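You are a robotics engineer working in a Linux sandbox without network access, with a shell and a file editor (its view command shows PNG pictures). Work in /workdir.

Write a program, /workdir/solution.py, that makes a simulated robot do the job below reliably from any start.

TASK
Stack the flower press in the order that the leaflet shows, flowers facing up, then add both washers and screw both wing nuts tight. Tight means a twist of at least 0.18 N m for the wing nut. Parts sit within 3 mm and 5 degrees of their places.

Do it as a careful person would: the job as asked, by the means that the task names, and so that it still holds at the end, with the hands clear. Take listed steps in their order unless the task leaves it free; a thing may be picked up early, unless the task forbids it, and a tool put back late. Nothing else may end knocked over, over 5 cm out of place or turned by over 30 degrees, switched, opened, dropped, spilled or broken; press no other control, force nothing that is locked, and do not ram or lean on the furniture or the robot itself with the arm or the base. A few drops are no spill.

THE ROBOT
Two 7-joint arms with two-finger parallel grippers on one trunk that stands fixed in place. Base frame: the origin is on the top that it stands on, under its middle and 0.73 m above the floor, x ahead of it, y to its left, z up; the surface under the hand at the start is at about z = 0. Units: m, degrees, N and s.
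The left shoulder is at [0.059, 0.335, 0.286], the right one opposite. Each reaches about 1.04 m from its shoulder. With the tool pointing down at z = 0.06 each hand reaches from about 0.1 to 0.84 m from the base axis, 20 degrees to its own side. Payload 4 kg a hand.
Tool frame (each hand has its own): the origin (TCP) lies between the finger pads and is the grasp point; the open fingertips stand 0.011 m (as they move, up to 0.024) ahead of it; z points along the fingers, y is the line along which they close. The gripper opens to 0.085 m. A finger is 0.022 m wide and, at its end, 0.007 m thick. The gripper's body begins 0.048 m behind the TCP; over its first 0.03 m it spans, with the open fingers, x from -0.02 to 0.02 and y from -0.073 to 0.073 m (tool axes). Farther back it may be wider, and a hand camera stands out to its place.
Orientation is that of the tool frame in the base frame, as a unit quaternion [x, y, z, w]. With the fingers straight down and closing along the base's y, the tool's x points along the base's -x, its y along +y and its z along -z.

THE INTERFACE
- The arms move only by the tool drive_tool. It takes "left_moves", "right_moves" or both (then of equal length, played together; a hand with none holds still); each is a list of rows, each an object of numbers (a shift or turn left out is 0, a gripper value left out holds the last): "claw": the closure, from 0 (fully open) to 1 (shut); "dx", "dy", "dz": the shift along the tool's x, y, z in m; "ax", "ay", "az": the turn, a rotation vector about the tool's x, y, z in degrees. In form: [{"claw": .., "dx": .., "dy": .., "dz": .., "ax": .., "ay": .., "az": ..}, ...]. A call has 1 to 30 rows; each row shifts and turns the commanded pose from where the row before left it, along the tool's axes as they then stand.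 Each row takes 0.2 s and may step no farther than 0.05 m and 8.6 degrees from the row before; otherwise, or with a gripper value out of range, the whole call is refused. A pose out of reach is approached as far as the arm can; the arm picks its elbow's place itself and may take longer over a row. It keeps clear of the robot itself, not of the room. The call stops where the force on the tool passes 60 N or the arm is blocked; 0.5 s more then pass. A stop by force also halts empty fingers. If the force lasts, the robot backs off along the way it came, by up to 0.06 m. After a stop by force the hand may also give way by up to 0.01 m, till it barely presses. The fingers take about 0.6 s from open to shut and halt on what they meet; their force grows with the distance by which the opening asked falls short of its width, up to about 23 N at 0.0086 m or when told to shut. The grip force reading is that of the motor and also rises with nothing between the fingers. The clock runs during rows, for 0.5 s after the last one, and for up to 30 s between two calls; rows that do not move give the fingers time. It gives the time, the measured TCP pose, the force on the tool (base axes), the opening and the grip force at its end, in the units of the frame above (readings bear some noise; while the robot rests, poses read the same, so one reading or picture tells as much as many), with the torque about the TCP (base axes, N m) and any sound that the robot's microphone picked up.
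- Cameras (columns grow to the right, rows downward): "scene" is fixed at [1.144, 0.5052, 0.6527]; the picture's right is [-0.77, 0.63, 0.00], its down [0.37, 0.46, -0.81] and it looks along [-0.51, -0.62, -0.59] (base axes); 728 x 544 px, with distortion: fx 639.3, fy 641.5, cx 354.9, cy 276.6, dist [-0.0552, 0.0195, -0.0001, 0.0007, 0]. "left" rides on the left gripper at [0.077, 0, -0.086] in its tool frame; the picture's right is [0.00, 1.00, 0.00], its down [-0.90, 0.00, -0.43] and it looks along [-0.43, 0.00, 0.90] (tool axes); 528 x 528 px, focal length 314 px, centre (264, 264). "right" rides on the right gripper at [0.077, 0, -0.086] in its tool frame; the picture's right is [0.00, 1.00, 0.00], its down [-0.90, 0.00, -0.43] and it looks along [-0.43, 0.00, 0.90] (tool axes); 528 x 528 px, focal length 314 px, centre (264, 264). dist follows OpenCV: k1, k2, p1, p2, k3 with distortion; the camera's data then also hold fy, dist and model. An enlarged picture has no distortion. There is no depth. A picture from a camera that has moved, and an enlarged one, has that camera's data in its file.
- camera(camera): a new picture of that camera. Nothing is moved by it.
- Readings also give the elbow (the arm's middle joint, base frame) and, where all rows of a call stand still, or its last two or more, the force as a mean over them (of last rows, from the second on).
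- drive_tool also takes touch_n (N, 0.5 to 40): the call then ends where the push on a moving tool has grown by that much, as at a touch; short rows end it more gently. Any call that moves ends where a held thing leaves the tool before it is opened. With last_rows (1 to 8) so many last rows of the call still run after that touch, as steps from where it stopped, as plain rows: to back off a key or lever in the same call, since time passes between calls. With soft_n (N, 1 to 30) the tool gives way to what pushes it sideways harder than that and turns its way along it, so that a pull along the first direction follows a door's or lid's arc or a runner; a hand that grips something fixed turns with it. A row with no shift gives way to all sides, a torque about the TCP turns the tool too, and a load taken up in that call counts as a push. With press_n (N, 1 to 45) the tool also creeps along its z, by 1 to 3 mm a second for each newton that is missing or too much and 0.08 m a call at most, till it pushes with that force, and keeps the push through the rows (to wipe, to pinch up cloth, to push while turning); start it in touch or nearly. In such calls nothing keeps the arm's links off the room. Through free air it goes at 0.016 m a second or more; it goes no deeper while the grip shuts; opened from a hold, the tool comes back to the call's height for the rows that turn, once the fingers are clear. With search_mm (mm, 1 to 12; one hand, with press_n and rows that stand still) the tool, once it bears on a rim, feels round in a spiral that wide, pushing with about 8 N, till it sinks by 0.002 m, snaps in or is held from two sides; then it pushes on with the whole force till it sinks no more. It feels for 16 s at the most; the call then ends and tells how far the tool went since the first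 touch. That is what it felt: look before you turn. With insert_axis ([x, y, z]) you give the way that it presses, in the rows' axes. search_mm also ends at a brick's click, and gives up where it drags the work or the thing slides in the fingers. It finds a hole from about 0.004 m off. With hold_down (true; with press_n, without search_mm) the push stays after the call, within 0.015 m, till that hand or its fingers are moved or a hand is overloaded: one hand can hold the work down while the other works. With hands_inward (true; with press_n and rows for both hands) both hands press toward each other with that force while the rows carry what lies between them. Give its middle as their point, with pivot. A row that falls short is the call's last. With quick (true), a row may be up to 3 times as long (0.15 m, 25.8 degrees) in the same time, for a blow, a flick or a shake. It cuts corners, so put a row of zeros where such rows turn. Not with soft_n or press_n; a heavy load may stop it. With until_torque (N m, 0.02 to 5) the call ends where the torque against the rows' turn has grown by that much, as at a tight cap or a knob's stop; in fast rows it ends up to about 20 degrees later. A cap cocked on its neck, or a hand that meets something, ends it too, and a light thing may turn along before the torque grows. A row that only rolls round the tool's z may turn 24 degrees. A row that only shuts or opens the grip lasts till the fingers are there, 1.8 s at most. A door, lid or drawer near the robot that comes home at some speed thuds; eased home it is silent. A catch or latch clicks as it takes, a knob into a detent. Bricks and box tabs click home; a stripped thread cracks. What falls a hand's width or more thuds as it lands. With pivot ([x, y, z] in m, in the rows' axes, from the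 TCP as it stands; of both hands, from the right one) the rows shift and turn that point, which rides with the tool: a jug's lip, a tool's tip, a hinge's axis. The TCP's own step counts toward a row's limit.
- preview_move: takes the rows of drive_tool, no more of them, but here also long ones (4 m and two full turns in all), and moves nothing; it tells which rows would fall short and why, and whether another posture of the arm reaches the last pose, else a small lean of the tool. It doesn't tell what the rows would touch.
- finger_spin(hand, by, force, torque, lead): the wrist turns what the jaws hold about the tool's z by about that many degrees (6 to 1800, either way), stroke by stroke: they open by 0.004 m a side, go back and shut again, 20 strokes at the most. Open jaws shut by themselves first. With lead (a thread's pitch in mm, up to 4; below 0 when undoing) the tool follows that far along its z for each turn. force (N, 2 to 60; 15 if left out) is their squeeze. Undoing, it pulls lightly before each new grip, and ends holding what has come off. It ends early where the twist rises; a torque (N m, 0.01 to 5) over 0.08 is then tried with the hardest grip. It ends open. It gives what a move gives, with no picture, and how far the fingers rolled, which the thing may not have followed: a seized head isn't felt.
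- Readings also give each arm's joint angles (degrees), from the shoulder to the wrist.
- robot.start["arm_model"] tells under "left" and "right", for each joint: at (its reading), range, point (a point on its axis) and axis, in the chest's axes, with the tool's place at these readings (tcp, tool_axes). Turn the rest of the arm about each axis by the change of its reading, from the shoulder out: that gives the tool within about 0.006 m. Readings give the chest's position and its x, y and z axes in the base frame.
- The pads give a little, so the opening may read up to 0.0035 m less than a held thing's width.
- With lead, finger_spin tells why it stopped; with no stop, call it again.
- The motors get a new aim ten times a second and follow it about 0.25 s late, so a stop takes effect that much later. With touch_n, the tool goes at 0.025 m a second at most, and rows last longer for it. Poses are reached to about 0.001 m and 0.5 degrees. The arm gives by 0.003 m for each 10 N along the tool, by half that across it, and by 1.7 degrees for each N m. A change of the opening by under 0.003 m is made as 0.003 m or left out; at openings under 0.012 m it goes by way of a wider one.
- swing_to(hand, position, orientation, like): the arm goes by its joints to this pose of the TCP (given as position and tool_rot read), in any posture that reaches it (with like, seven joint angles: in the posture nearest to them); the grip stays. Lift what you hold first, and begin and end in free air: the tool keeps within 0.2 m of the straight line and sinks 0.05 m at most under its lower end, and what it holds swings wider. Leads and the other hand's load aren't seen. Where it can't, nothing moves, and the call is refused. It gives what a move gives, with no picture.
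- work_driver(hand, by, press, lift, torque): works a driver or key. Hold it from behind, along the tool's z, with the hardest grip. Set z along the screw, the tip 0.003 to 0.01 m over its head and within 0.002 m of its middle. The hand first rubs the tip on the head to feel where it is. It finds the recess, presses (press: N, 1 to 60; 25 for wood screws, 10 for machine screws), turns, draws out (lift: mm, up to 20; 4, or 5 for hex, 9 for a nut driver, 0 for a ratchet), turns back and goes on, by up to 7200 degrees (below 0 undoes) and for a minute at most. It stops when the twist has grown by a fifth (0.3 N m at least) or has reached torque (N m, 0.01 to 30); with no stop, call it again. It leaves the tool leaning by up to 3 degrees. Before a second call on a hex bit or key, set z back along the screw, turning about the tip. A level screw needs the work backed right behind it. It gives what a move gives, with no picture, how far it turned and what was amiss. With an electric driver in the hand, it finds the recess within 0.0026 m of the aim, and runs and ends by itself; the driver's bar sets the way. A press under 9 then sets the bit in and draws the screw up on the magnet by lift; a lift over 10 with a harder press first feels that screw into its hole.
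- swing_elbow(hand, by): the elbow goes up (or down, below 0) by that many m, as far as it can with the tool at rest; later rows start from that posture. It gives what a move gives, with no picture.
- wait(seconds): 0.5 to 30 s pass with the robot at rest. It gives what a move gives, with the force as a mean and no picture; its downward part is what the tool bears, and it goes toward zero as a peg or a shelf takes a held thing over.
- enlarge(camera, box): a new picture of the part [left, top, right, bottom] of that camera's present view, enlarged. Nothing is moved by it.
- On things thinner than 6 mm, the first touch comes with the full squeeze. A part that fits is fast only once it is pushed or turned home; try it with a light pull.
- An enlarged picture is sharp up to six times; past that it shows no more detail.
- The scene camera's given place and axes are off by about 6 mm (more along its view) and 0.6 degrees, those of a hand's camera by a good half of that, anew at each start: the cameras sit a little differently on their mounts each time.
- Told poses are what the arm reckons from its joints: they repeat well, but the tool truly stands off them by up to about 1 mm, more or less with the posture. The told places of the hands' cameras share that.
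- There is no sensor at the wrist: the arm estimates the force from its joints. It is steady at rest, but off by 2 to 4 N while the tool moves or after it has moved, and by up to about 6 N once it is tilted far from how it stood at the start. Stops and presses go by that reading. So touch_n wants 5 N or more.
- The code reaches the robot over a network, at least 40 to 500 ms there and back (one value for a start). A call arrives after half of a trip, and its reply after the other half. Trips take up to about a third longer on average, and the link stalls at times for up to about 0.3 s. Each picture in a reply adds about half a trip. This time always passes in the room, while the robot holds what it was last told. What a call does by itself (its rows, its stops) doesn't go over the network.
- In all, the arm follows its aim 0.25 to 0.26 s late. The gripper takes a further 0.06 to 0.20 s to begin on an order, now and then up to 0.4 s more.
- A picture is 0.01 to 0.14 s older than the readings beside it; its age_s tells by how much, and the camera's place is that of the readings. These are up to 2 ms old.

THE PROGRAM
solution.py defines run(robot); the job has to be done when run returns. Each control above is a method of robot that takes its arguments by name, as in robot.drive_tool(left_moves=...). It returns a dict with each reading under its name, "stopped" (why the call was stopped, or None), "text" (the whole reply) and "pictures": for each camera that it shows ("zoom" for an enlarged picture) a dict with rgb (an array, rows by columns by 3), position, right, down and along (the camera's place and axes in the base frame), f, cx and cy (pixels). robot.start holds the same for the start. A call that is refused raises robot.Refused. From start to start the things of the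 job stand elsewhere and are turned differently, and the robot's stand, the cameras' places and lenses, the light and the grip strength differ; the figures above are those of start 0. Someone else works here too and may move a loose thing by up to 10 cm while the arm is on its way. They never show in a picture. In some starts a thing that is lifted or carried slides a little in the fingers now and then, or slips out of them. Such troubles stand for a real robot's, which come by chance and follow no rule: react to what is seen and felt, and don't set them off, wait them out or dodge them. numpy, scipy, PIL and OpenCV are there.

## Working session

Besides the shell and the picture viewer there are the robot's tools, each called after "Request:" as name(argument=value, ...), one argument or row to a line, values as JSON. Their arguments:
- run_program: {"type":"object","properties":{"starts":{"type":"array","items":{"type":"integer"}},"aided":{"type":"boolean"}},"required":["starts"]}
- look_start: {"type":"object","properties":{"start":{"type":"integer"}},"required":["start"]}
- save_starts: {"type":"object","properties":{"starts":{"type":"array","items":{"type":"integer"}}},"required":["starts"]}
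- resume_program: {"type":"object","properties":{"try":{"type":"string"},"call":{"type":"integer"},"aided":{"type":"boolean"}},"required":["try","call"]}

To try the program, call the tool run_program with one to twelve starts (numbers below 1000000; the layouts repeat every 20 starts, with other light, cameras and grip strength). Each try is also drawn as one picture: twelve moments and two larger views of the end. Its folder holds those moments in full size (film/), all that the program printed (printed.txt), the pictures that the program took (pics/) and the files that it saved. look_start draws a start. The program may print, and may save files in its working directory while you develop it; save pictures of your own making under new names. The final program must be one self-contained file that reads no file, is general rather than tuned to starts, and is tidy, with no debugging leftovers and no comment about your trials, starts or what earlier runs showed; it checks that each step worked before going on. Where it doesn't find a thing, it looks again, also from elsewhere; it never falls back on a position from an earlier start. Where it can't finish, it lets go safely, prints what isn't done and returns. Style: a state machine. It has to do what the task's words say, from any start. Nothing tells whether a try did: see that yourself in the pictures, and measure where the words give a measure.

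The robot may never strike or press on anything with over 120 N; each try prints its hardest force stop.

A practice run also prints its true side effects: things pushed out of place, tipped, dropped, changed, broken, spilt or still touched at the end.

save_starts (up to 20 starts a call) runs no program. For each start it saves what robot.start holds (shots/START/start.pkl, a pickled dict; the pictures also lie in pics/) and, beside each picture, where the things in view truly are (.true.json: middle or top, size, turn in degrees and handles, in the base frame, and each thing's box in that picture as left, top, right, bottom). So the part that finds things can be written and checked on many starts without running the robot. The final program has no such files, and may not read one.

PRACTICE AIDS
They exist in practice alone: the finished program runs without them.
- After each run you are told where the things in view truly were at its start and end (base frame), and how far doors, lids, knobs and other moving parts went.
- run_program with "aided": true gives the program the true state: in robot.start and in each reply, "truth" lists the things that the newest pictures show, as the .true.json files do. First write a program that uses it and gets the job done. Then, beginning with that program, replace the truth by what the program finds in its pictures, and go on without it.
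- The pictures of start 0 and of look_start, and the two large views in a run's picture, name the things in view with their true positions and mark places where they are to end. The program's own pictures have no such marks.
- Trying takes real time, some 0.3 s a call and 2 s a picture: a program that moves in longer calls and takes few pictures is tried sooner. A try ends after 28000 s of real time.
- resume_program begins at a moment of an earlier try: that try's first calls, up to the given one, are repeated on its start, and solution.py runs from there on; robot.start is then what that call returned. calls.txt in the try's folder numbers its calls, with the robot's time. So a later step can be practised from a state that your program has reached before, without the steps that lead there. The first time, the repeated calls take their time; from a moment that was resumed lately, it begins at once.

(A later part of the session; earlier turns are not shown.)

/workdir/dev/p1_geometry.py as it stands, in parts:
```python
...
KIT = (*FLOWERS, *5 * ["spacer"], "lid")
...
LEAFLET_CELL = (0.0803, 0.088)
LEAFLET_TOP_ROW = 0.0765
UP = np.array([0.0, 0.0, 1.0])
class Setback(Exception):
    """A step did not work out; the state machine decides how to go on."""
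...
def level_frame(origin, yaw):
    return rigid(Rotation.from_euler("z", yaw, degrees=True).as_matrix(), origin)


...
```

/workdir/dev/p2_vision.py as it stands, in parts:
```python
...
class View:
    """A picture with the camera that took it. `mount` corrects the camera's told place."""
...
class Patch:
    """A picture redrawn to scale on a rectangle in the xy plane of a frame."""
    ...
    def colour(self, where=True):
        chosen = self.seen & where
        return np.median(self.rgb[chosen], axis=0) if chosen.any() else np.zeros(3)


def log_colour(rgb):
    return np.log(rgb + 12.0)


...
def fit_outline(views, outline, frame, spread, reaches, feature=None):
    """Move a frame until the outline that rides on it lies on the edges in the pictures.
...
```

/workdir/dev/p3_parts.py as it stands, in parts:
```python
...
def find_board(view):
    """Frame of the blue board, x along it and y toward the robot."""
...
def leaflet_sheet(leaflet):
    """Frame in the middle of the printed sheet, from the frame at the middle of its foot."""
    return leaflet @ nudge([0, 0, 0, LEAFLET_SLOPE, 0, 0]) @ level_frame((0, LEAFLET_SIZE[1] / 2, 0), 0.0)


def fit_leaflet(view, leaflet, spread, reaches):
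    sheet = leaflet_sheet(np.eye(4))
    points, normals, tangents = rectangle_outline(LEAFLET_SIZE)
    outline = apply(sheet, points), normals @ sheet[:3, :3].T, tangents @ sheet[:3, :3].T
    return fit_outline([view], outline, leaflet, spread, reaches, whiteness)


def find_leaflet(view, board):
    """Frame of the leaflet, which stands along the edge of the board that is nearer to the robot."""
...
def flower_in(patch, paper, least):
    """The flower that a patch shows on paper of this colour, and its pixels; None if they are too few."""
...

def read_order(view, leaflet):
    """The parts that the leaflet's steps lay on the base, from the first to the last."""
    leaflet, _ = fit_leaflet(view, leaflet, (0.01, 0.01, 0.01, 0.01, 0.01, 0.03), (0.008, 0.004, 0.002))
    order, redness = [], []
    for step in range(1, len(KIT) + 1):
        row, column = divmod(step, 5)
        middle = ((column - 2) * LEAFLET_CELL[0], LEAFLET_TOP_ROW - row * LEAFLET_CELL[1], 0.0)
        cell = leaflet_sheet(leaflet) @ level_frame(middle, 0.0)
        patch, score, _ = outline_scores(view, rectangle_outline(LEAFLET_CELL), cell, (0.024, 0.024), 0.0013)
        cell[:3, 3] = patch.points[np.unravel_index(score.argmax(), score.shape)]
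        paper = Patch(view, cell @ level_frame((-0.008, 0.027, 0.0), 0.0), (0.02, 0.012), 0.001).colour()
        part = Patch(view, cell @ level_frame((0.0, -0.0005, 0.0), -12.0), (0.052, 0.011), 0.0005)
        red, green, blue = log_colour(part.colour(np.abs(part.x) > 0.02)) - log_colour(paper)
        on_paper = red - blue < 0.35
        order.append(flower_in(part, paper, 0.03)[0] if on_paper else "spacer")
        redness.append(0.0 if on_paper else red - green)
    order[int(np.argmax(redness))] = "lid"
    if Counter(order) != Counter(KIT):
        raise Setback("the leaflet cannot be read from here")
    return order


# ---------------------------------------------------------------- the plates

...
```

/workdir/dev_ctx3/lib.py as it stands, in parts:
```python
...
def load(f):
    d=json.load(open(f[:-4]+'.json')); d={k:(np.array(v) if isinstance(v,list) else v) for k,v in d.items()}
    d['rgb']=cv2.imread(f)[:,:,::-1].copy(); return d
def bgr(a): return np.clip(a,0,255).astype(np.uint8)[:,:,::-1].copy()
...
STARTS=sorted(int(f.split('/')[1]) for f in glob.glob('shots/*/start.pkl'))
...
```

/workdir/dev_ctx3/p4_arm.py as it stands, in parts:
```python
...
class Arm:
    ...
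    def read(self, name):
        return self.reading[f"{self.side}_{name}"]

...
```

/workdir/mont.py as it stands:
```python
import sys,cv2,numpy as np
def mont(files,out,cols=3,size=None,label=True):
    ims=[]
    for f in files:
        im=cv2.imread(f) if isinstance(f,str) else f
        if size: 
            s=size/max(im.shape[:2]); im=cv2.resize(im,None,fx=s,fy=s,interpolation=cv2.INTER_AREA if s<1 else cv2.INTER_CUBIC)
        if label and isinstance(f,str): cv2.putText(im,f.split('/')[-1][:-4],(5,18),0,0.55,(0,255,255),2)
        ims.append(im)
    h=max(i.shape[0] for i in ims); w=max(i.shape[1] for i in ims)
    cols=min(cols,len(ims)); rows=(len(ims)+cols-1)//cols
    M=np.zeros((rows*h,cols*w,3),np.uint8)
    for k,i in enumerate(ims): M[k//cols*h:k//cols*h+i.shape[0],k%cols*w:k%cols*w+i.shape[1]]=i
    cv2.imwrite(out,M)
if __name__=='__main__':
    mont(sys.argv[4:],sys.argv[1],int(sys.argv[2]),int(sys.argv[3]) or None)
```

```bash
cd /workdir && cat dev/e5.py dev/e7.py dev/e8.py; cat /tmp/l.py; ls runs; cat shots/0/pics/000_scene.true.json | head -c 3000
```

```text
def truth(robot):
    for t in robot.last.get('truth',[]):
        if ('nut' in t['name'] and t['centre'][2]>0.04) or 'base' in t['name']: print('    ',{k:v for k,v in t.items() if k not in('box','size')})
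def stand(job,nut):
    def lying_grip(nut,turn):
        return pose_with((0.008*(1 if turn==0 else -1),0,fingertip_reach(0.034)),at_height(apply(nut,WING_TIP*UP),BOARD_Z+0.0012),bearing(nut[:3,2])+turn)
    options=[(turn/1000,NUT_OPENING,arm,[lying_grip(nut,turn),raised(lying_grip(nut,turn),CARRY_Z)],turn) for arm in job.arms for turn in (0,180)]
    arm,(grip,hover),turn=job.choose(options)
    job.call_on(arm)
    arm.open_to(NUT_OPENING); arm.travel(hover)
    nut=job.sight_nut(arm,arm.look(),nut[:3,3])
    grip=lying_grip(nut,turn)
    arm.move(moved(grip,0.016*UP)); arm.move(grip,touch_n=5); rep(arm,'down')
    arm._play([{'claw':1-w/0.085} for w in (0.034,0.030,0.026,0.022,0.018)]); rep(arm,'18'); arm.move(moved(grip,0.005*UP)); arm.open_to(0); rep(arm,'shut')
    arm.open_to(0.017); arm.open_to(NUT_OPENING); rep(arm,'open')
    arm.move(hover)
    return arm,job.sight_nut(arm,arm.look(),nut[:3,3])
def lift(job,arm,nut):
    az=arm.pose[3]
    grip=pose_with((0,0,fingertip_reach(0.013)),at_height(nut[:3,3],BOARD_Z+0.003),az+wrap(bearing(nut[:3,0])-az,180))
    arm.open_to(0.028)
    arm.close_in(grip,(0.024,0.0)); arm.open_to(0); rep(arm,'gripped')
    job.load=Load('nut',arm,invert(arm.frame)@nut,nut)
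    arm.move(moved(grip, 0.01 * UP), stride=0.005)
def run(robot):
    robot=Counted(robot); job=restore(robot,'emb.pkl')
    arm,nut=stand(job,job.nuts.pop(0))
    for k in range(3):
        while tilt_of(nut)>20: arm,nut=stand(job,nut)
        lift(job,arm,nut)
        try: job.start_nut(); break
        except Setback as e:
            rep(arm,'LOST'); print(arm.reading['stopped'], arm.reading.get('sound'), arm.reading['text'][-400:])
            arm.open_to(NUT_OPENING); arm.move(raised(arm.pose,0.16)); v=arm.look(); 
            T=[t for t in robot.last['truth'] if 'nut' in t['name']]; print(T)
            nut=job.sight_nut(arm,v,min(T,key=lambda t:gap(t['centre'],arm.pose))['centre'])
    view=job.view; del job.view
    print('CALL',robot.n); dump(job,'job%d.pkl'%robot.n)
    def zoom(): arm.look_closely(view, apply(view.tool @ job.load.frame, 0.004 * UP), 0.022); truth(robot)
    zoom()
    arm.move(moved(job.aim,-0.008*UP),touch_n=5); rep(arm,'touch'); zoom()
    arm._play([{}]*4,press_n=6); rep(arm,'press'); zoom()
    for k in range(3):
        arm.aim=arm.frame
        arm.roll(180,step=15,press_n=6); rep(arm,'rolled'); zoom()
        arm.aim=arm.frame
        arm.open_to(NUT_OPENING); rep(arm,'open'); zoom()
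        arm.roll(-180); arm.open_to(0); rep(arm,'shut')
    print('CALL',robot.n); dump(job,'job%d.pkl'%robot.n)
def run(robot):
    robot=Counted(robot); job=restore(robot,'emb.pkl'); arm=job.load.arm
    def st(tag):
        r=arm.reading; T=r.get('truth')
        if not T: T=robot.enlarge(camera='right',box=[150,200,378,428])['truth']
        T=[(t['name'][-4:],t['centre'],t['yaw']) for t in T if ('nut' in t['name'] and t['centre'][2]>0.04) or 'base' in t['name']]
        print(tag,'n',robot.n,'t',r['clock'],arm.pose[:3]*1000,'az %.1f'%arm.pose[3],'F',arm.read('ft_force'),'Tz',arm.read('torque')[2],'w',arm.opening,T,(r['stopped'] or '')[:70],r.get('sound') or '',flush=True)
    arm.open_to(NUT_OPENING); arm._play([{'dz':-0.007}]); arm.aim=arm.frame
    p=np.array([*job.top[:2],0.0945,130,0]); arm.move(p); arm.open_to(0); st('grip')
    for k in range(16):
        done=arm.roll(180,sink=0.0005,step=15,until_torque=0.32); st('stroke %d'%k)
        t0=arm.read('torque')[2]; arm.open_to(NUT_OPENING); print('    twist %.2f'%(t0-arm.read('torque')[2]))
        if not done and k>8: break
        p[2]-=0.0005
        arm.roll(wrap(130-arm.pose[3]-90)*-1-90); arm.move(p); arm.open_to(0)
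    dump(job,'job%d.pkl'%robot.n); print('CALL',robot.n)
    arm.open_to(0); st('shut')
    for k in range(10):
        arm.roll(5); t0=arm.read('torque')[2]; st('step')
        if k%2: arm.open_to(0.03); print('    twist %.2f'%(t0-arm.read('torque')[2])); arm.open_to(0)
def run(robot):
    robot=Counted(robot); job=restore(robot,'emb.pkl'); arm=job.load.arm; arm.reading=robot.start; arm.aim=arm.frame
    def st(tag,pic=True):
        r=arm.reading; T=r.get('truth') or []
        T=[(t['centre'],t['yaw']) for t in T if ('nut' in t['name'] and t['centre'][2]>0.04) or 'base' in t['name']]
        print(tag,r['clock'],arm.pose[:3]*1000,'az %.1f'%arm.pose[3],'F',arm.read('ft_force'),'Tz',arm.read('torque')[2],'w',arm.opening,T,(r['stopped'] or '')[:70],r.get('sound') or '',flush=True)
    arm.move(np.array([*job.top[:2],0.095,-35,0])); st('up')
    arm.aim=arm.frame
    arm.roll(-180); arm.move(np.array([*job.top[:2],0.091,145,0])); arm.open_to(0); st('grip')
    arm._play([{}]*3,press_n=22); st('pressed')
    for k in range(22):
        arm.roll(10,press_n=22); st('step')
        if arm.opening>0.0142: break
    arm._play([{'az':-10.}],press_n=22); st('back')
    arm.open_to(NUT_OPENING); st('open')
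    arm._play([{'dz':-0.01}]); st('up')
exec(open('dev/lib.py').read())
def show(*a): pass
ims=[]
for r in ('009_start10','006_start0','009_start8','009_start1'):
    fs=sorted(glob.glob(f'runs/{r}/pics/*_scene.png'))[1]; k=int(fs.split('/')[-1][:3])
    sv=View(load(fs)); b=find_board(sv); l=find_leaflet(sv,b)
    view=View(load(f'runs/{r}/pics/{k+3:03d}_zoom.png'))
    leaflet,s=fit_leaflet(view, l, (0.01, 0.01, 0.01, 0.01, 0.01, 0.03), (0.008, 0.004, 0.002)); out=[]
    for step in range(1,11):
        row, column = divmod(step, 5)
        middle = ((column - 2) * LEAFLET_CELL[0], LEAFLET_TOP_ROW - row * LEAFLET_CELL[1], 0.0)
        cell = leaflet_sheet(leaflet) @ level_frame(middle, 0.0)
        patch, score, _ = outline_scores(view, rectangle_outline(LEAFLET_CELL), cell, (0.024, 0.024), 0.0013)
        cell[:3, 3] = patch.points[np.unravel_index(score.argmax(), score.shape)]
        paper = Patch(view, cell @ level_frame((-0.008, 0.027, 0.0), 0.0), (0.02, 0.012), 0.001).colour()
        part = Patch(view, cell @ level_frame((0.0, -0.0005, 0.0), -12.0), (0.052, 0.011), 0.0005)
        red, green, blue = log_colour(part.colour(np.abs(part.x) > 0.02)) - log_colour(paper)
        out.append('%.2f/%.2f/%s'%(red-blue,red-green,str(flower_in(part,paper,0.03)[0])[:2])); ims.append(cv2.resize(bgr(part.rgb[::-1]),None,fx=1.4,fy=2))
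    print(r,s,' '.join(out))
mont(ims,'v/a.png',10)
002_start0
003_start0
005_start0
006_start0
006_start1
007_start1
008_start1
009_start1
009_start10
009_start8
010_start1
011_start1
012_start1
013_start1
014_start1
015_start1
016_start1
017_start1
018_start1
019_start1
020_start1
021_start1
{"time_s": 0.0, "things": [{"name": "press base", "centre": [0.627, -0.17, 0.041], "size": [0.16, 0.055, 0.066], "yaw": -98.0, "tilt": 0, "foot_top_z": [0.008, 0.074], "box": [310, 230, 387, 313]}, {"name": "cardboard spacer", "centre": [0.752, -0.42, 0.017], "size": [0.16, 0.055, 0.004], "yaw": 88.0, "tilt": 0, "foot_top_z": [0.015, 0.019], "box": [174, 217, 242, 267]}, {"name": "fern blotter", "centre": [0.667, 0.12, 0.016], "size": [0.16, 0.055, 0.002], "yaw": 91.0, "tilt": 0, "foot_top_z": [0.015, 0.018], "box": [401, 348, 517, 435]}, {"name": "cardboard spacer", "centre": [0.582, 0.12, 0.017], "size": [0.16, 0.055, 0.004], "yaw": 89.0, "tilt": 0, "foot_top_z": [0.015, 0.019], "box": [445, 323, 556, 404]}, {"name": "poppy blotter", "centre": [0.667, -0.42, 0.016], "size": [0.16, 0.055, 0.002], "yaw": 88.0, "tilt": 0, "foot_top_z": [0.015, 0.018], "box": [215, 203, 282, 250]}, {"name": "cardboard spacer", "centre": [0.582, -0.42, 0.017], "size": [0.16, 0.055, 0.004], "yaw": 91.0, "tilt": 0, "foot_top_z": [0.015, 0.019], "box": [251, 190, 321, 232]}, {"name": "marigold blotter", "centre": [0.497, 0.12, 0.016], "size": [0.16, 0.055, 0.002], "yaw": 89.0, "tilt": 0, "foot_top_z": [0.015, 0.018], "box": [484, 301, 593, 374]}, {"name": "cardboard spacer", "centre": [0.752, 0.12, 0.017], "size": [0.16, 0.055, 0.004], "yaw": 88.0, "tilt": 0, "foot_top_z": [0.015, 0.019], "box": [356, 373, 471, 472]}, {"name": "lavender blotter", "centre": [0.497, -0.42, 0.016], "size": [0.16, 0.055, 0.002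], "yaw": 91.0, "tilt": 0, "foot_top_z": [0.015, 0.018], "box": [286, 177, 357, 217]}, {"name": "cardboard spacer", "centre": [0.752, -0.15, 0.017], "size": [0.16, 0.055, 0.004], "yaw": 89.0, "tilt": 0, "foot_top_z": [0.015, 0.019], "box": [249, 282, 336, 351]}, {"name": "press lid", "centre": [0.497, -0.15, 0.021], "size": [0.16, 0.055, 0.012], "yaw": 90.0, "tilt": 0, "foot_top_z": [0.015, 0.027], "box": [371, 226, 456, 283]}, {"name": "washer", "centre": [0.685, -0.285, 0.016], "size": [0.018, 0.018, 0.002], "yaw": 90.0, "tilt": 0, "foot_top_z": [0.015, 0.017], "box": [274, 257, 284, 264]}, {"name": "washer", "centre": [0.685, -0.015, 0.016], "size": [0.018, 0.018, 0.002], "yaw": 90.0, "tilt": 0, "foot_top_z": [0.015, 0.017], "box": [375, 337, 388, 347]}, {"name": "wing nut", "centre": [0.555, -0.177, 0.015], "size": [0.034, 0.014, 0.019], "yaw": -103.0, "tilt": 90, "foot_top_z": [0.008, 0.022], "box": [371, 255, 386, 266]}, {"name": "wing nut", "centre": [0.596, -0.05, 0.015], "size": [0.034, 0.014, 0.019], "yaw": 139.0, "tilt": 90, "foot_top_z": [0.008, 0.022], "box": [399, 299, 420, 311]}, {"name": "flower press leaflet", "centre": [0.342, -0.125, 0.133], "size": [0.42, 0.193, 0.265], "yaw": 89.0, "tilt": 0, "foot_top_z": [0.0, 0.265], "box": [371, 60, 634, 315]}]}
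```

View /workdir/start0/pics/000_scene.png

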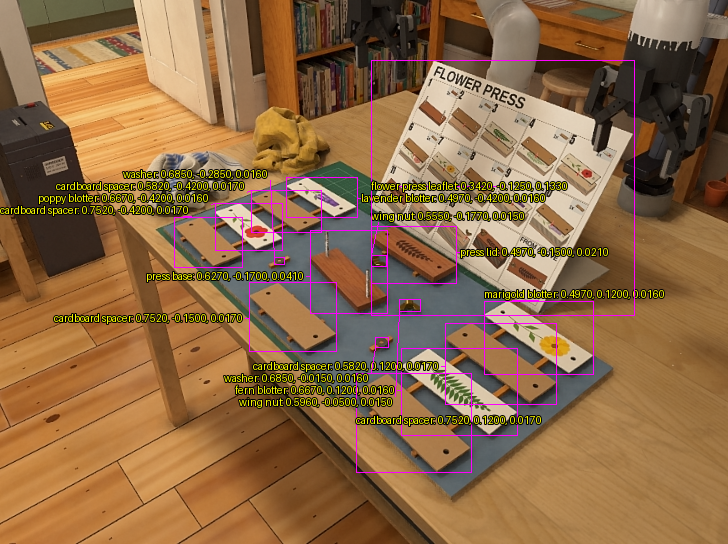

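```bash
cd /workdir && cat > /tmp/l2.py <<'E'
exec(open('dev/lib.py').read())
def show(*a): pass
ims=[]
for r in ('009_start10','006_start0','009_start8','009_start1'):
    fs=sorted(glob.glob(f'runs/{r}/pics/*_scene.png'))[1]; k=int(fs.split('/')[-1][:3])
    sv=View(load(fs)); b=find_board(sv); l=find_leaflet(sv,b)
    view=View(load(f'runs/{r}/pics/{k+3:03d}_zoom.png'))
    leaflet,s=fit_leaflet(view, l, (0.01, 0.01, 0.01, 0.01, 0.01, 0.03), (0.008, 0.004, 0.002))
    p=Patch(view,leaflet_sheet(leaflet),(0.45,0.33),0.0006)
    ims.append(bgr(p.rgb[::-1]))
mont(ims,'v/a.png',2)
E
python /tmp/l2.py
```

```text
(no output)
```

View /workdir/v/a.png

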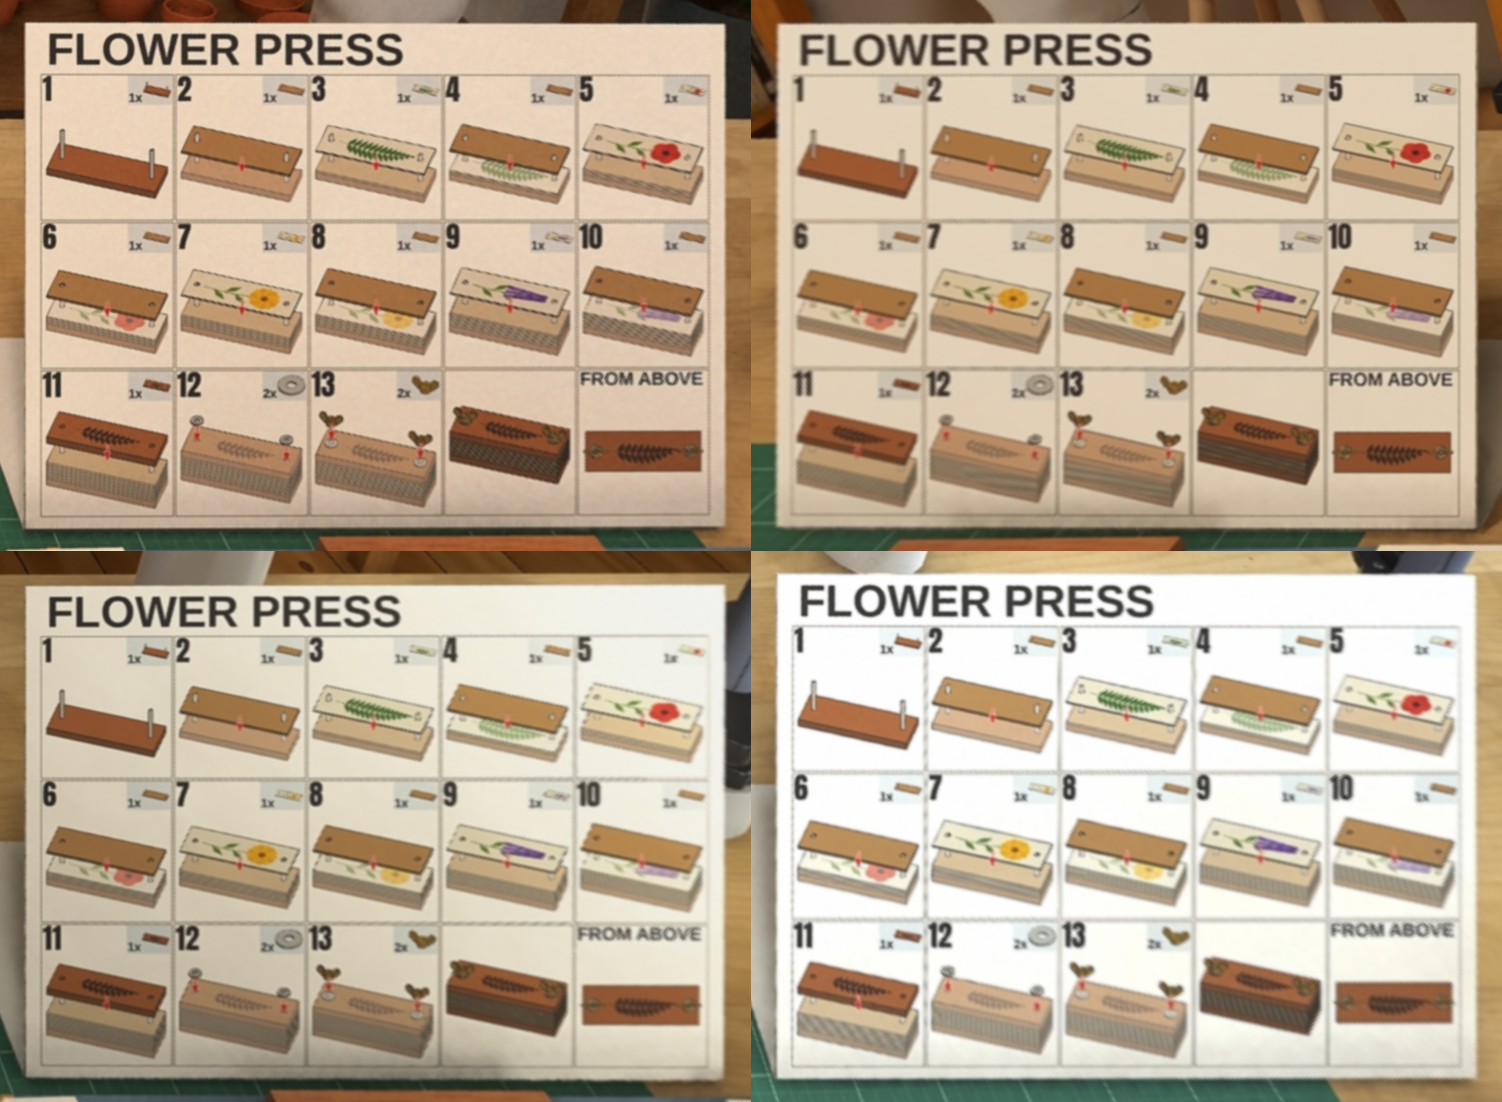

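```bash
cd /workdir && python - <<'E'
s=open('dev/p3_parts.py').read()
a=s.index('def read_order'); b=s.index('# ---------------------------------------------------------------- the plates')
s=s[:a]+'''def leaflet_cell(step):
    """Middle of a step's picture on the sheet; the steps are counted from 0."""
    row, column = divmod(step, 5)
    return np.array([(column - 2) * LEAFLET_CELL[0], LEAFLET_TOP_ROW - row * LEAFLET_CELL[1], 0.0])


def leaflet_rules():
    """Outline of the lines between the leaflet's steps, where no drawing comes near them."""
    x, y = np.divide(LEAFLET_CELL, 2) - 0.0007
    pairs = [(leaflet_cell(step) + (t, -y, 0), (0, -1, 0)) for step in range(10) for t in np.linspace(-0.012, 0.004, 6)]
    pairs += [(leaflet_cell(step) + (x, t, 0), (1, 0, 0)) for step in range(10) if step % 5 < 4 for t in (0.017, 0.019, 0.021)]
    points, normals = np.array(pairs, float).transpose(1, 0, 2)
    return points, normals, np.cross(UP, normals)


def read_order(view, leaflet):
    """The parts that the leaflet's steps lay on the base, from the first to the last."""
    leaflet, _ = fit_leaflet(view, leaflet, (0.01, 0.01, 0.01, 0.01, 0.01, 0.03), (0.008, 0.004, 0.002))
    sheet, _ = fit_outline([view], leaflet_rules(), leaflet_sheet(leaflet), (0.005, 0.005, 0.002, 0.01, 0.01, 0.01),
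                           (0.007, 0.004, 0.002), whiteness)
    order, redness = [], []
    for step in range(1, len(KIT) + 1):
        cell = sheet @ level_frame(leaflet_cell(step), 0.0)
        paper = Patch(view, cell @ level_frame((-0.008, 0.027, 0.0), 0.0), (0.02, 0.012), 0.001).colour()
        part = Patch(view, cell @ level_frame((0.0, 0.0005 * (step // 5), 0.0), -12.0), (0.052, 0.011), 0.0005)
        red, green, blue = log_colour(part.colour(np.abs(part.x) > 0.02)) - log_colour(paper)
        on_paper = red - blue < 0.35
        order.append(flower_in(part, paper, 0.03)[0] if on_paper else "spacer")
        redness.append(0.0 if on_paper else red - green)
    order[int(np.argmax(redness))] = "lid"
    if Counter(order) != Counter(KIT):
        raise Setback("the leaflet cannot be read from here")
    return order


'''+s[b:]
open('dev/p3_parts.py','w').write(s)
E
cat > /tmp/l.py <<'E'
exec(open('dev/lib.py').read())
def show(*a): pass
ims=[]
def one(view,l,r):
    leaflet,s=fit_leaflet(view, l, (0.01, 0.01, 0.01, 0.01, 0.01, 0.03), (0.008, 0.004, 0.002)); out=[]
    sheet, s2 = fit_outline([view], leaflet_rules(), leaflet_sheet(leaflet), (0.005, 0.005, 0.002, 0.01, 0.01, 0.01),(0.007, 0.004, 0.002), whiteness)
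    for step in range(1,11):
        cell = sheet @ level_frame(leaflet_cell(step), 0.0)
        paper = Patch(view, cell @ level_frame((-0.008, 0.027, 0.0), 0.0), (0.02, 0.012), 0.001).colour()
        part = Patch(view, cell @ level_frame((0.0, 0.0005*(step//5), 0.0), -12.0), (0.052, 0.011), 0.0005)
        red, green, blue = log_colour(part.colour(np.abs(part.x) > 0.02)) - log_colour(paper)
        out.append('%.2f/%.2f/%s'%(red-blue,red-green,str(flower_in(part,paper,0.03)[0])[:2])); ims.append(cv2.resize(bgr(part.rgb[::-1]),None,fx=1.4,fy=1.4))
    print(r,'%.2f %.2f'%(s,s2),' '.join(out))
for r in ('009_start10','006_start0','009_start8','009_start1'):
    fs=sorted(glob.glob(f'runs/{r}/pics/*_scene.png'))[1]; k=int(fs.split('/')[-1][:3])
    sv=View(load(fs)); b=find_board(sv); l=find_leaflet(sv,b)
    one(View(load(f'runs/{r}/pics/{k+3:03d}_zoom.png')),l,r)
for i in STARTS:
    sv=View(load(f'shots/{i}/pics/000_scene.png')); b=find_board(sv)
    try: one(sv,find_leaflet(sv,b),i)
    except Setback as e: print(i,e)
mont(ims,'v/a.png',10)
E
python /tmp/l.py
```

```text
009_start10 1.00 1.00 0.60/0.26/No 0.10/0.03/fe 0.60/0.26/No 0.10/0.04/po 0.60/0.25/No 0.12/0.04/ma 0.60/0.25/No 0.09/0.03/la 0.60/0.26/No 0.79/0.45/No
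006_start0 1.00 1.00 0.62/0.25/No 0.13/0.03/fe 0.64/0.26/No 0.13/0.04/po 0.64/0.25/No 0.15/0.04/ma 0.65/0.26/No 0.12/0.03/la 0.65/0.26/No 0.81/0.44/No
009_start8 0.94 1.00 0.58/0.23/No 0.12/0.03/fe 0.64/0.25/No 0.15/0.04/po 0.60/0.25/No 0.12/0.04/ma 0.62/0.25/No 0.13/0.04/la 0.65/0.25/No 0.77/0.43/No
009_start1 1.00 1.00 0.61/0.24/No 0.13/0.02/fe 0.63/0.24/No 0.14/0.03/po 0.64/0.24/No 0.16/0.03/ma 0.64/0.24/No 0.12/0.03/la 0.61/0.24/No 0.80/0.43/No
0 0.99 1.00 0.45/0.18/No 0.09/0.01/fe 0.58/0.22/No 0.14/0.07/po 0.63/0.26/No 0.20/0.07/ma 0.57/0.24/No 0.10/0.03/la 0.63/0.25/No 0.78/0.43/No
1 0.88 0.81 0.54/0.21/No -0.00/-0.03/fe -0.07/-0.02/No -0.09/-0.03/No 0.61/0.22/No 0.23/0.06/ma 0.56/0.24/No 0.08/0.02/la 0.32/0.11/No 0.77/0.41/No
2 0.81 0.26 0.56/0.21/No 0.10/0.09/No 0.05/0.05/No 0.01/0.00/po 0.61/0.27/No 0.11/0.06/No -0.09/-0.04/No 0.02/0.03/No 0.48/0.19/No 0.76/0.44/No
3 0.90 0.98 0.52/0.22/No 0.09/0.01/fe 0.52/0.21/No 0.14/0.12/po 0.55/0.22/No 0.15/0.04/ma 0.54/0.23/No 0.07/0.01/la 0.54/0.22/No 0.72/0.40/No
4 0.99 0.95 0.54/0.21/No 0.10/0.01/fe 0.55/0.20/No 0.12/0.05/po 0.60/0.22/No 0.18/0.04/ma 0.59/0.22/No 0.08/0.03/la 0.56/0.22/No 0.77/0.41/No
5 0.99 0.99 0.51/0.23/No 0.08/0.02/fe 0.54/0.22/No 0.13/0.06/po 0.58/0.24/No 0.15/0.04/ma 0.56/0.24/No 0.07/0.02/la 0.55/0.25/No 0.75/0.42/No
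6 0.89 0.83 0.62/0.24/No 0.18/0.06/No 0.13/0.03/No 0.27/0.37/la 0.61/0.25/No 0.21/0.06/ma 0.66/0.25/No 0.11/0.03/la 0.61/0.23/No 0.78/0.42/No
7 0.90 0.88 0.54/0.22/No 0.09/0.02/fe 0.32/0.10/No -0.08/-0.09/No 0.57/0.24/No 0.17/0.06/ma 0.59/0.26/No 0.08/0.04/la 0.56/0.25/No 0.76/0.43/No
8 0.93 0.92 0.56/0.23/No 0.13/0.03/fe 0.61/0.22/No 0.18/0.06/po 0.59/0.24/No 0.22/0.07/ma 0.62/0.24/No 0.13/0.04/la 0.63/0.25/No 0.75/0.42/No
9 0.99 0.99 0.53/0.22/No 0.08/0.02/fe 0.54/0.22/No 0.14/0.07/po 0.57/0.23/No 0.16/0.04/ma 0.56/0.23/No 0.08/0.03/la 0.56/0.24/No 0.75/0.42/No
10 0.97 0.99 0.69/0.30/No 0.15/0.04/No 0.62/0.29/No 0.12/0.07/po 0.73/0.32/No 0.23/0.07/ma 0.75/0.33/No 0.11/0.05/la 0.54/0.24/No 0.90/0.49/No
11 0.98 0.40 0.50/0.20/No 0.06/-0.00/fe 0.49/0.20/No 0.12/0.05/po 0.57/0.22/No 0.18/0.05/ma 0.55/0.21/No 0.05/0.01/la 0.48/0.18/No 0.74/0.40/No
12 0.96 0.89 0.60/0.23/No 0.12/0.01/fe 0.59/0.22/No 0.17/0.06/po 0.65/0.25/No 0.22/0.05/ma 0.63/0.23/No 0.11/0.04/la 0.53/0.20/No 0.83/0.42/No
14 0.89 0.19 0.58/0.22/No 0.18/0.07/No 0.04/0.02/No 0.39/0.32/po 0.63/0.23/No 0.21/0.08/ma 0.62/0.22/No 0.13/0.05/No 0.36/0.12/No 0.79/0.40/No
15 1.00 0.18 0.27/0.13/No 0.03/-0.00/No 0.28/0.13/No 0.03/0.00/No 0.38/0.17/No 0.04/-0.00/No 0.35/0.17/No 0.04/0.00/No 0.26/0.13/No 0.42/0.22/No
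16 0.96 0.96 0.62/0.23/No 0.17/0.03/fe 0.65/0.24/No 0.20/0.06/po 0.68/0.25/No 0.25/0.07/ma 0.65/0.24/No 0.17/0.05/la 0.61/0.23/No 0.86/0.43/No
17 0.86 0.81 0.51/0.21/No 0.11/0.01/fe -0.02/0.01/No 0.02/0.01/No 0.59/0.22/No 0.20/0.06/ma 0.58/0.22/No 0.09/0.02/la 0.38/0.10/No 0.76/0.40/No
18 0.92 0.87 0.53/0.24/No 0.10/0.03/fe 0.01/0.01/No -0.04/-0.01/No 0.55/0.23/No 0.20/0.06/ma 0.55/0.23/No 0.06/0.01/la 0.54/0.23/No 0.73/0.42/No
19 0.91 0.99 0.54/0.21/No 0.09/0.01/fe 0.51/0.18/No 0.10/0.05/po 0.60/0.22/No 0.18/0.04/ma 0.60/0.22/No 0.09/0.02/la 0.54/0.21/No 0.77/0.40/No
20 0.87 0.18 0.55/0.20/No 0.07/0.02/fe 0.44/0.16/No -0.01/0.02/No 0.56/0.20/No 0.16/0.05/ma 0.56/0.20/No 0.04/0.02/la 0.46/0.15/No 0.73/0.36/No
21 0.97 0.87 0.63/0.26/No 0.15/0.04/fe 0.67/0.26/No 0.18/0.08/po 0.58/0.24/No 0.24/0.08/ma 0.65/0.27/No 0.15/0.06/la 0.66/0.27/No 0.76/0.43/No
22 0.90 0.83 0.50/0.19/No -0.07/-0.03/No 0.53/0.21/No 0.02/0.01/No 0.52/0.20/No 0.18/0.05/ma 0.55/0.21/No 0.07/0.01/la 0.56/0.21/No 0.74/0.40/No
23 0.88 0.70 0.37/0.11/No -0.03/-0.07/fe 0.38/0.11/No 0.02/0.02/po 0.46/0.16/No 0.06/-0.03/ma 0.46/0.17/No -0.04/-0.05/la 0.39/0.12/No 0.67/0.37/No
33 1.00 0.55 0.58/0.23/No 0.11/0.02/fe 0.62/0.24/No 0.13/0.04/po 0.63/0.25/No 0.22/0.07/ma 0.68/0.26/No 0.12/0.02/No 0.66/0.24/No 0.80/0.43/No
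36 0.91 0.94 0.55/0.22/No 0.08/0.01/fe 0.45/0.19/No 0.03/0.01/No 0.60/0.24/No 0.17/0.05/ma 0.60/0.24/No 0.10/0.03/la 0.65/0.27/No 0.78/0.43/No
40 0.98 0.99 0.51/0.21/No 0.08/0.01/fe 0.54/0.21/No 0.14/0.06/po 0.55/0.24/No 0.17/0.05/ma 0.53/0.24/No 0.10/0.03/la 0.59/0.24/No 0.72/0.40/No
1002 0.90 0.79 0.49/0.20/No -0.04/-0.02/No 0.07/0.04/No -0.04/-0.02/No 0.46/0.18/No 0.20/0.07/ma 0.52/0.21/No 0.07/0.02/la 0.47/0.18/No 0.69/0.40/No
```

View /workdir/v/a.png

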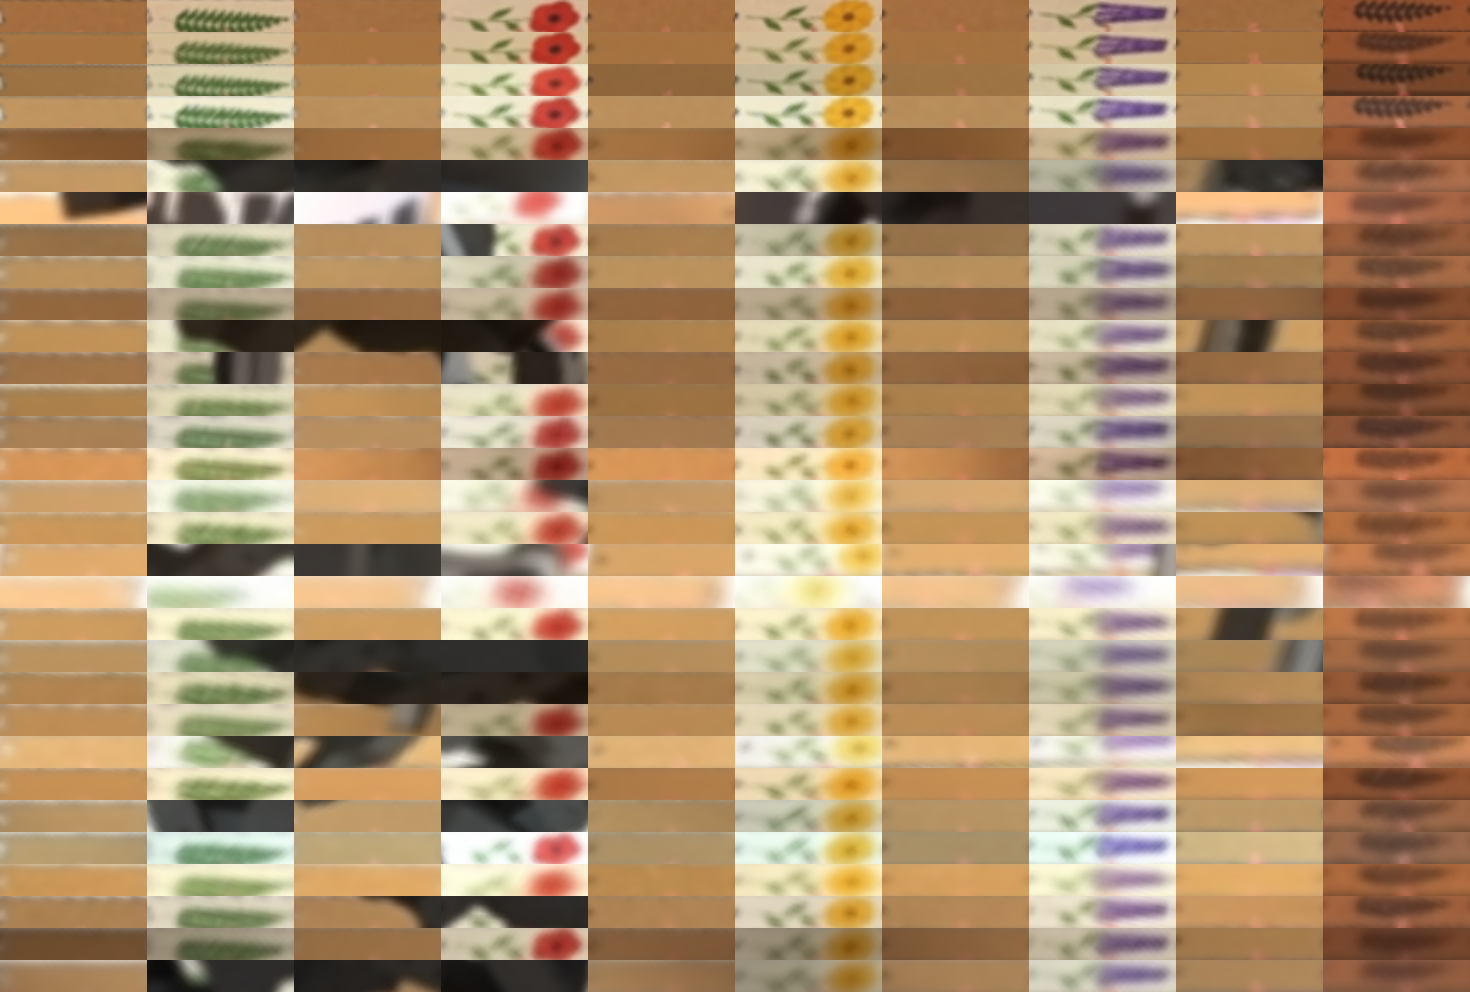

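```bash
cd /workdir && python - <<'E'
s=open('dev/p3_parts.py').read()
s=s.replace('''    sheet, _ = fit_outline([view], leaflet_rules(), leaflet_sheet(leaflet), (0.005, 0.005, 0.002, 0.01, 0.01, 0.01),
                           (0.007, 0.004, 0.002), whiteness)
''','''    ruled, support = fit_outline([view], leaflet_rules(), leaflet_sheet(leaflet), (0.005, 0.005, 0.002, 0.01, 0.01, 0.01),
                                 (0.007, 0.004, 0.002), whiteness)
    sheet = ruled if support > 0.75 else leaflet_sheet(leaflet)
''').replace("(0.0, 0.0005 * (step // 5), 0.0)","(0.0, 0.0003 * step - 0.0012, 0.0)")
open('dev/p3_parts.py','w').write(s)
E
time python /tmp/c.py
```

```text
['spacer', 'fern', 'spacer', 'poppy', 'spacer', 'marigold', 'spacer', 'lavender', 'spacer', 'lid']
['spacer', 'fern', 'spacer', 'poppy', 'spacer', 'marigold', 'spacer', 'lavender', 'spacer', 'lid']
['spacer', 'fern', 'spacer', 'poppy', 'spacer', 'marigold', 'spacer', 'lavender', 'spacer', 'lid']
['spacer', 'fern', 'spacer', 'poppy', 'spacer', 'marigold', 'spacer', 'lavender', 'spacer', 'lid']
0 True s10 | l4 | r4
1 ot be read from here s10 | l3 | r6
2 ot be read from here s9 | l5 | r4
3 True s10 lavender*(0.75,lavender ,17,2) | l4 | r4 lavender*(0.81,lavender ,8,0)
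4 True s11 BAD:spacer(0.59,cardboard,82,179) | l2 | r7
5 True s11 BAD:spacer*(0.57,cardboard,62,179) | l2 | r9
6 ot be read from here s10 | l2 | r6
7 ot be read from here s10 | l5 | r6
8 True s10 | l4 | r8
9 True s10 | l1 | r7
10 ot be read from here s10 | l2 | r6
11 True s10 BAD:spacer(0.60,cardboard,74,179) | l2 | r7
12 True s10 | l3 BAD:spacer(0.59,cardboard,101,-2) | r6
14 ot be read from here s11 BAD:spacer(0.61,cardboard,77,-1) | l4 | r6
15 ot be read from here s10 | l4 | r1
16 True s10 poppy*(0.97,poppy blo,8,-1) spacer*(0.92,cardboard,8,0) | l0 | r4
17 ot be read from here s10 | l1 | r6
18 ot be read from here s9 BAD:marigold(0.95,marigold ,45,0) BAD:fern(0.92,fern blot,37,0) BAD:lid(0.83,press lid,31,1) BAD:spacer(0.74,cardboard,40,-180) BAD:spacer(0.69,cardboard,32,179) | l4 | r5
19 True s10 | l1 | r6 BAD:lid(0.58,press lid,14,-180)
20 ot be read from here s10 | l4 | r5
21 True s9 | l3 | r6
22 ot be read from here s9 | l5 | r5
23 True s10 lavender*(0.75,lavender ,6,2) | l4 | r5 lavender*(0.87,lavender ,5,0)
33 ot be read from here s9 | l4 | r6
36 ot be read from here s12 poppy*(1.00,poppy blo,1,1) spacer*(0.95,cardboard,1,0) BAD:spacer(0.59,cardboard,81,179) BAD:spacer*(0.58,marigold ,68,-2) | l1 | r6
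40 True s10 | l4 | r5
1002 ot be read from here s10 BAD:spacer*(0.59,cardboard,57,-2) | l5 | r5
real	2m3.584s
user	2m10.481s
sys	0m1.735s
```

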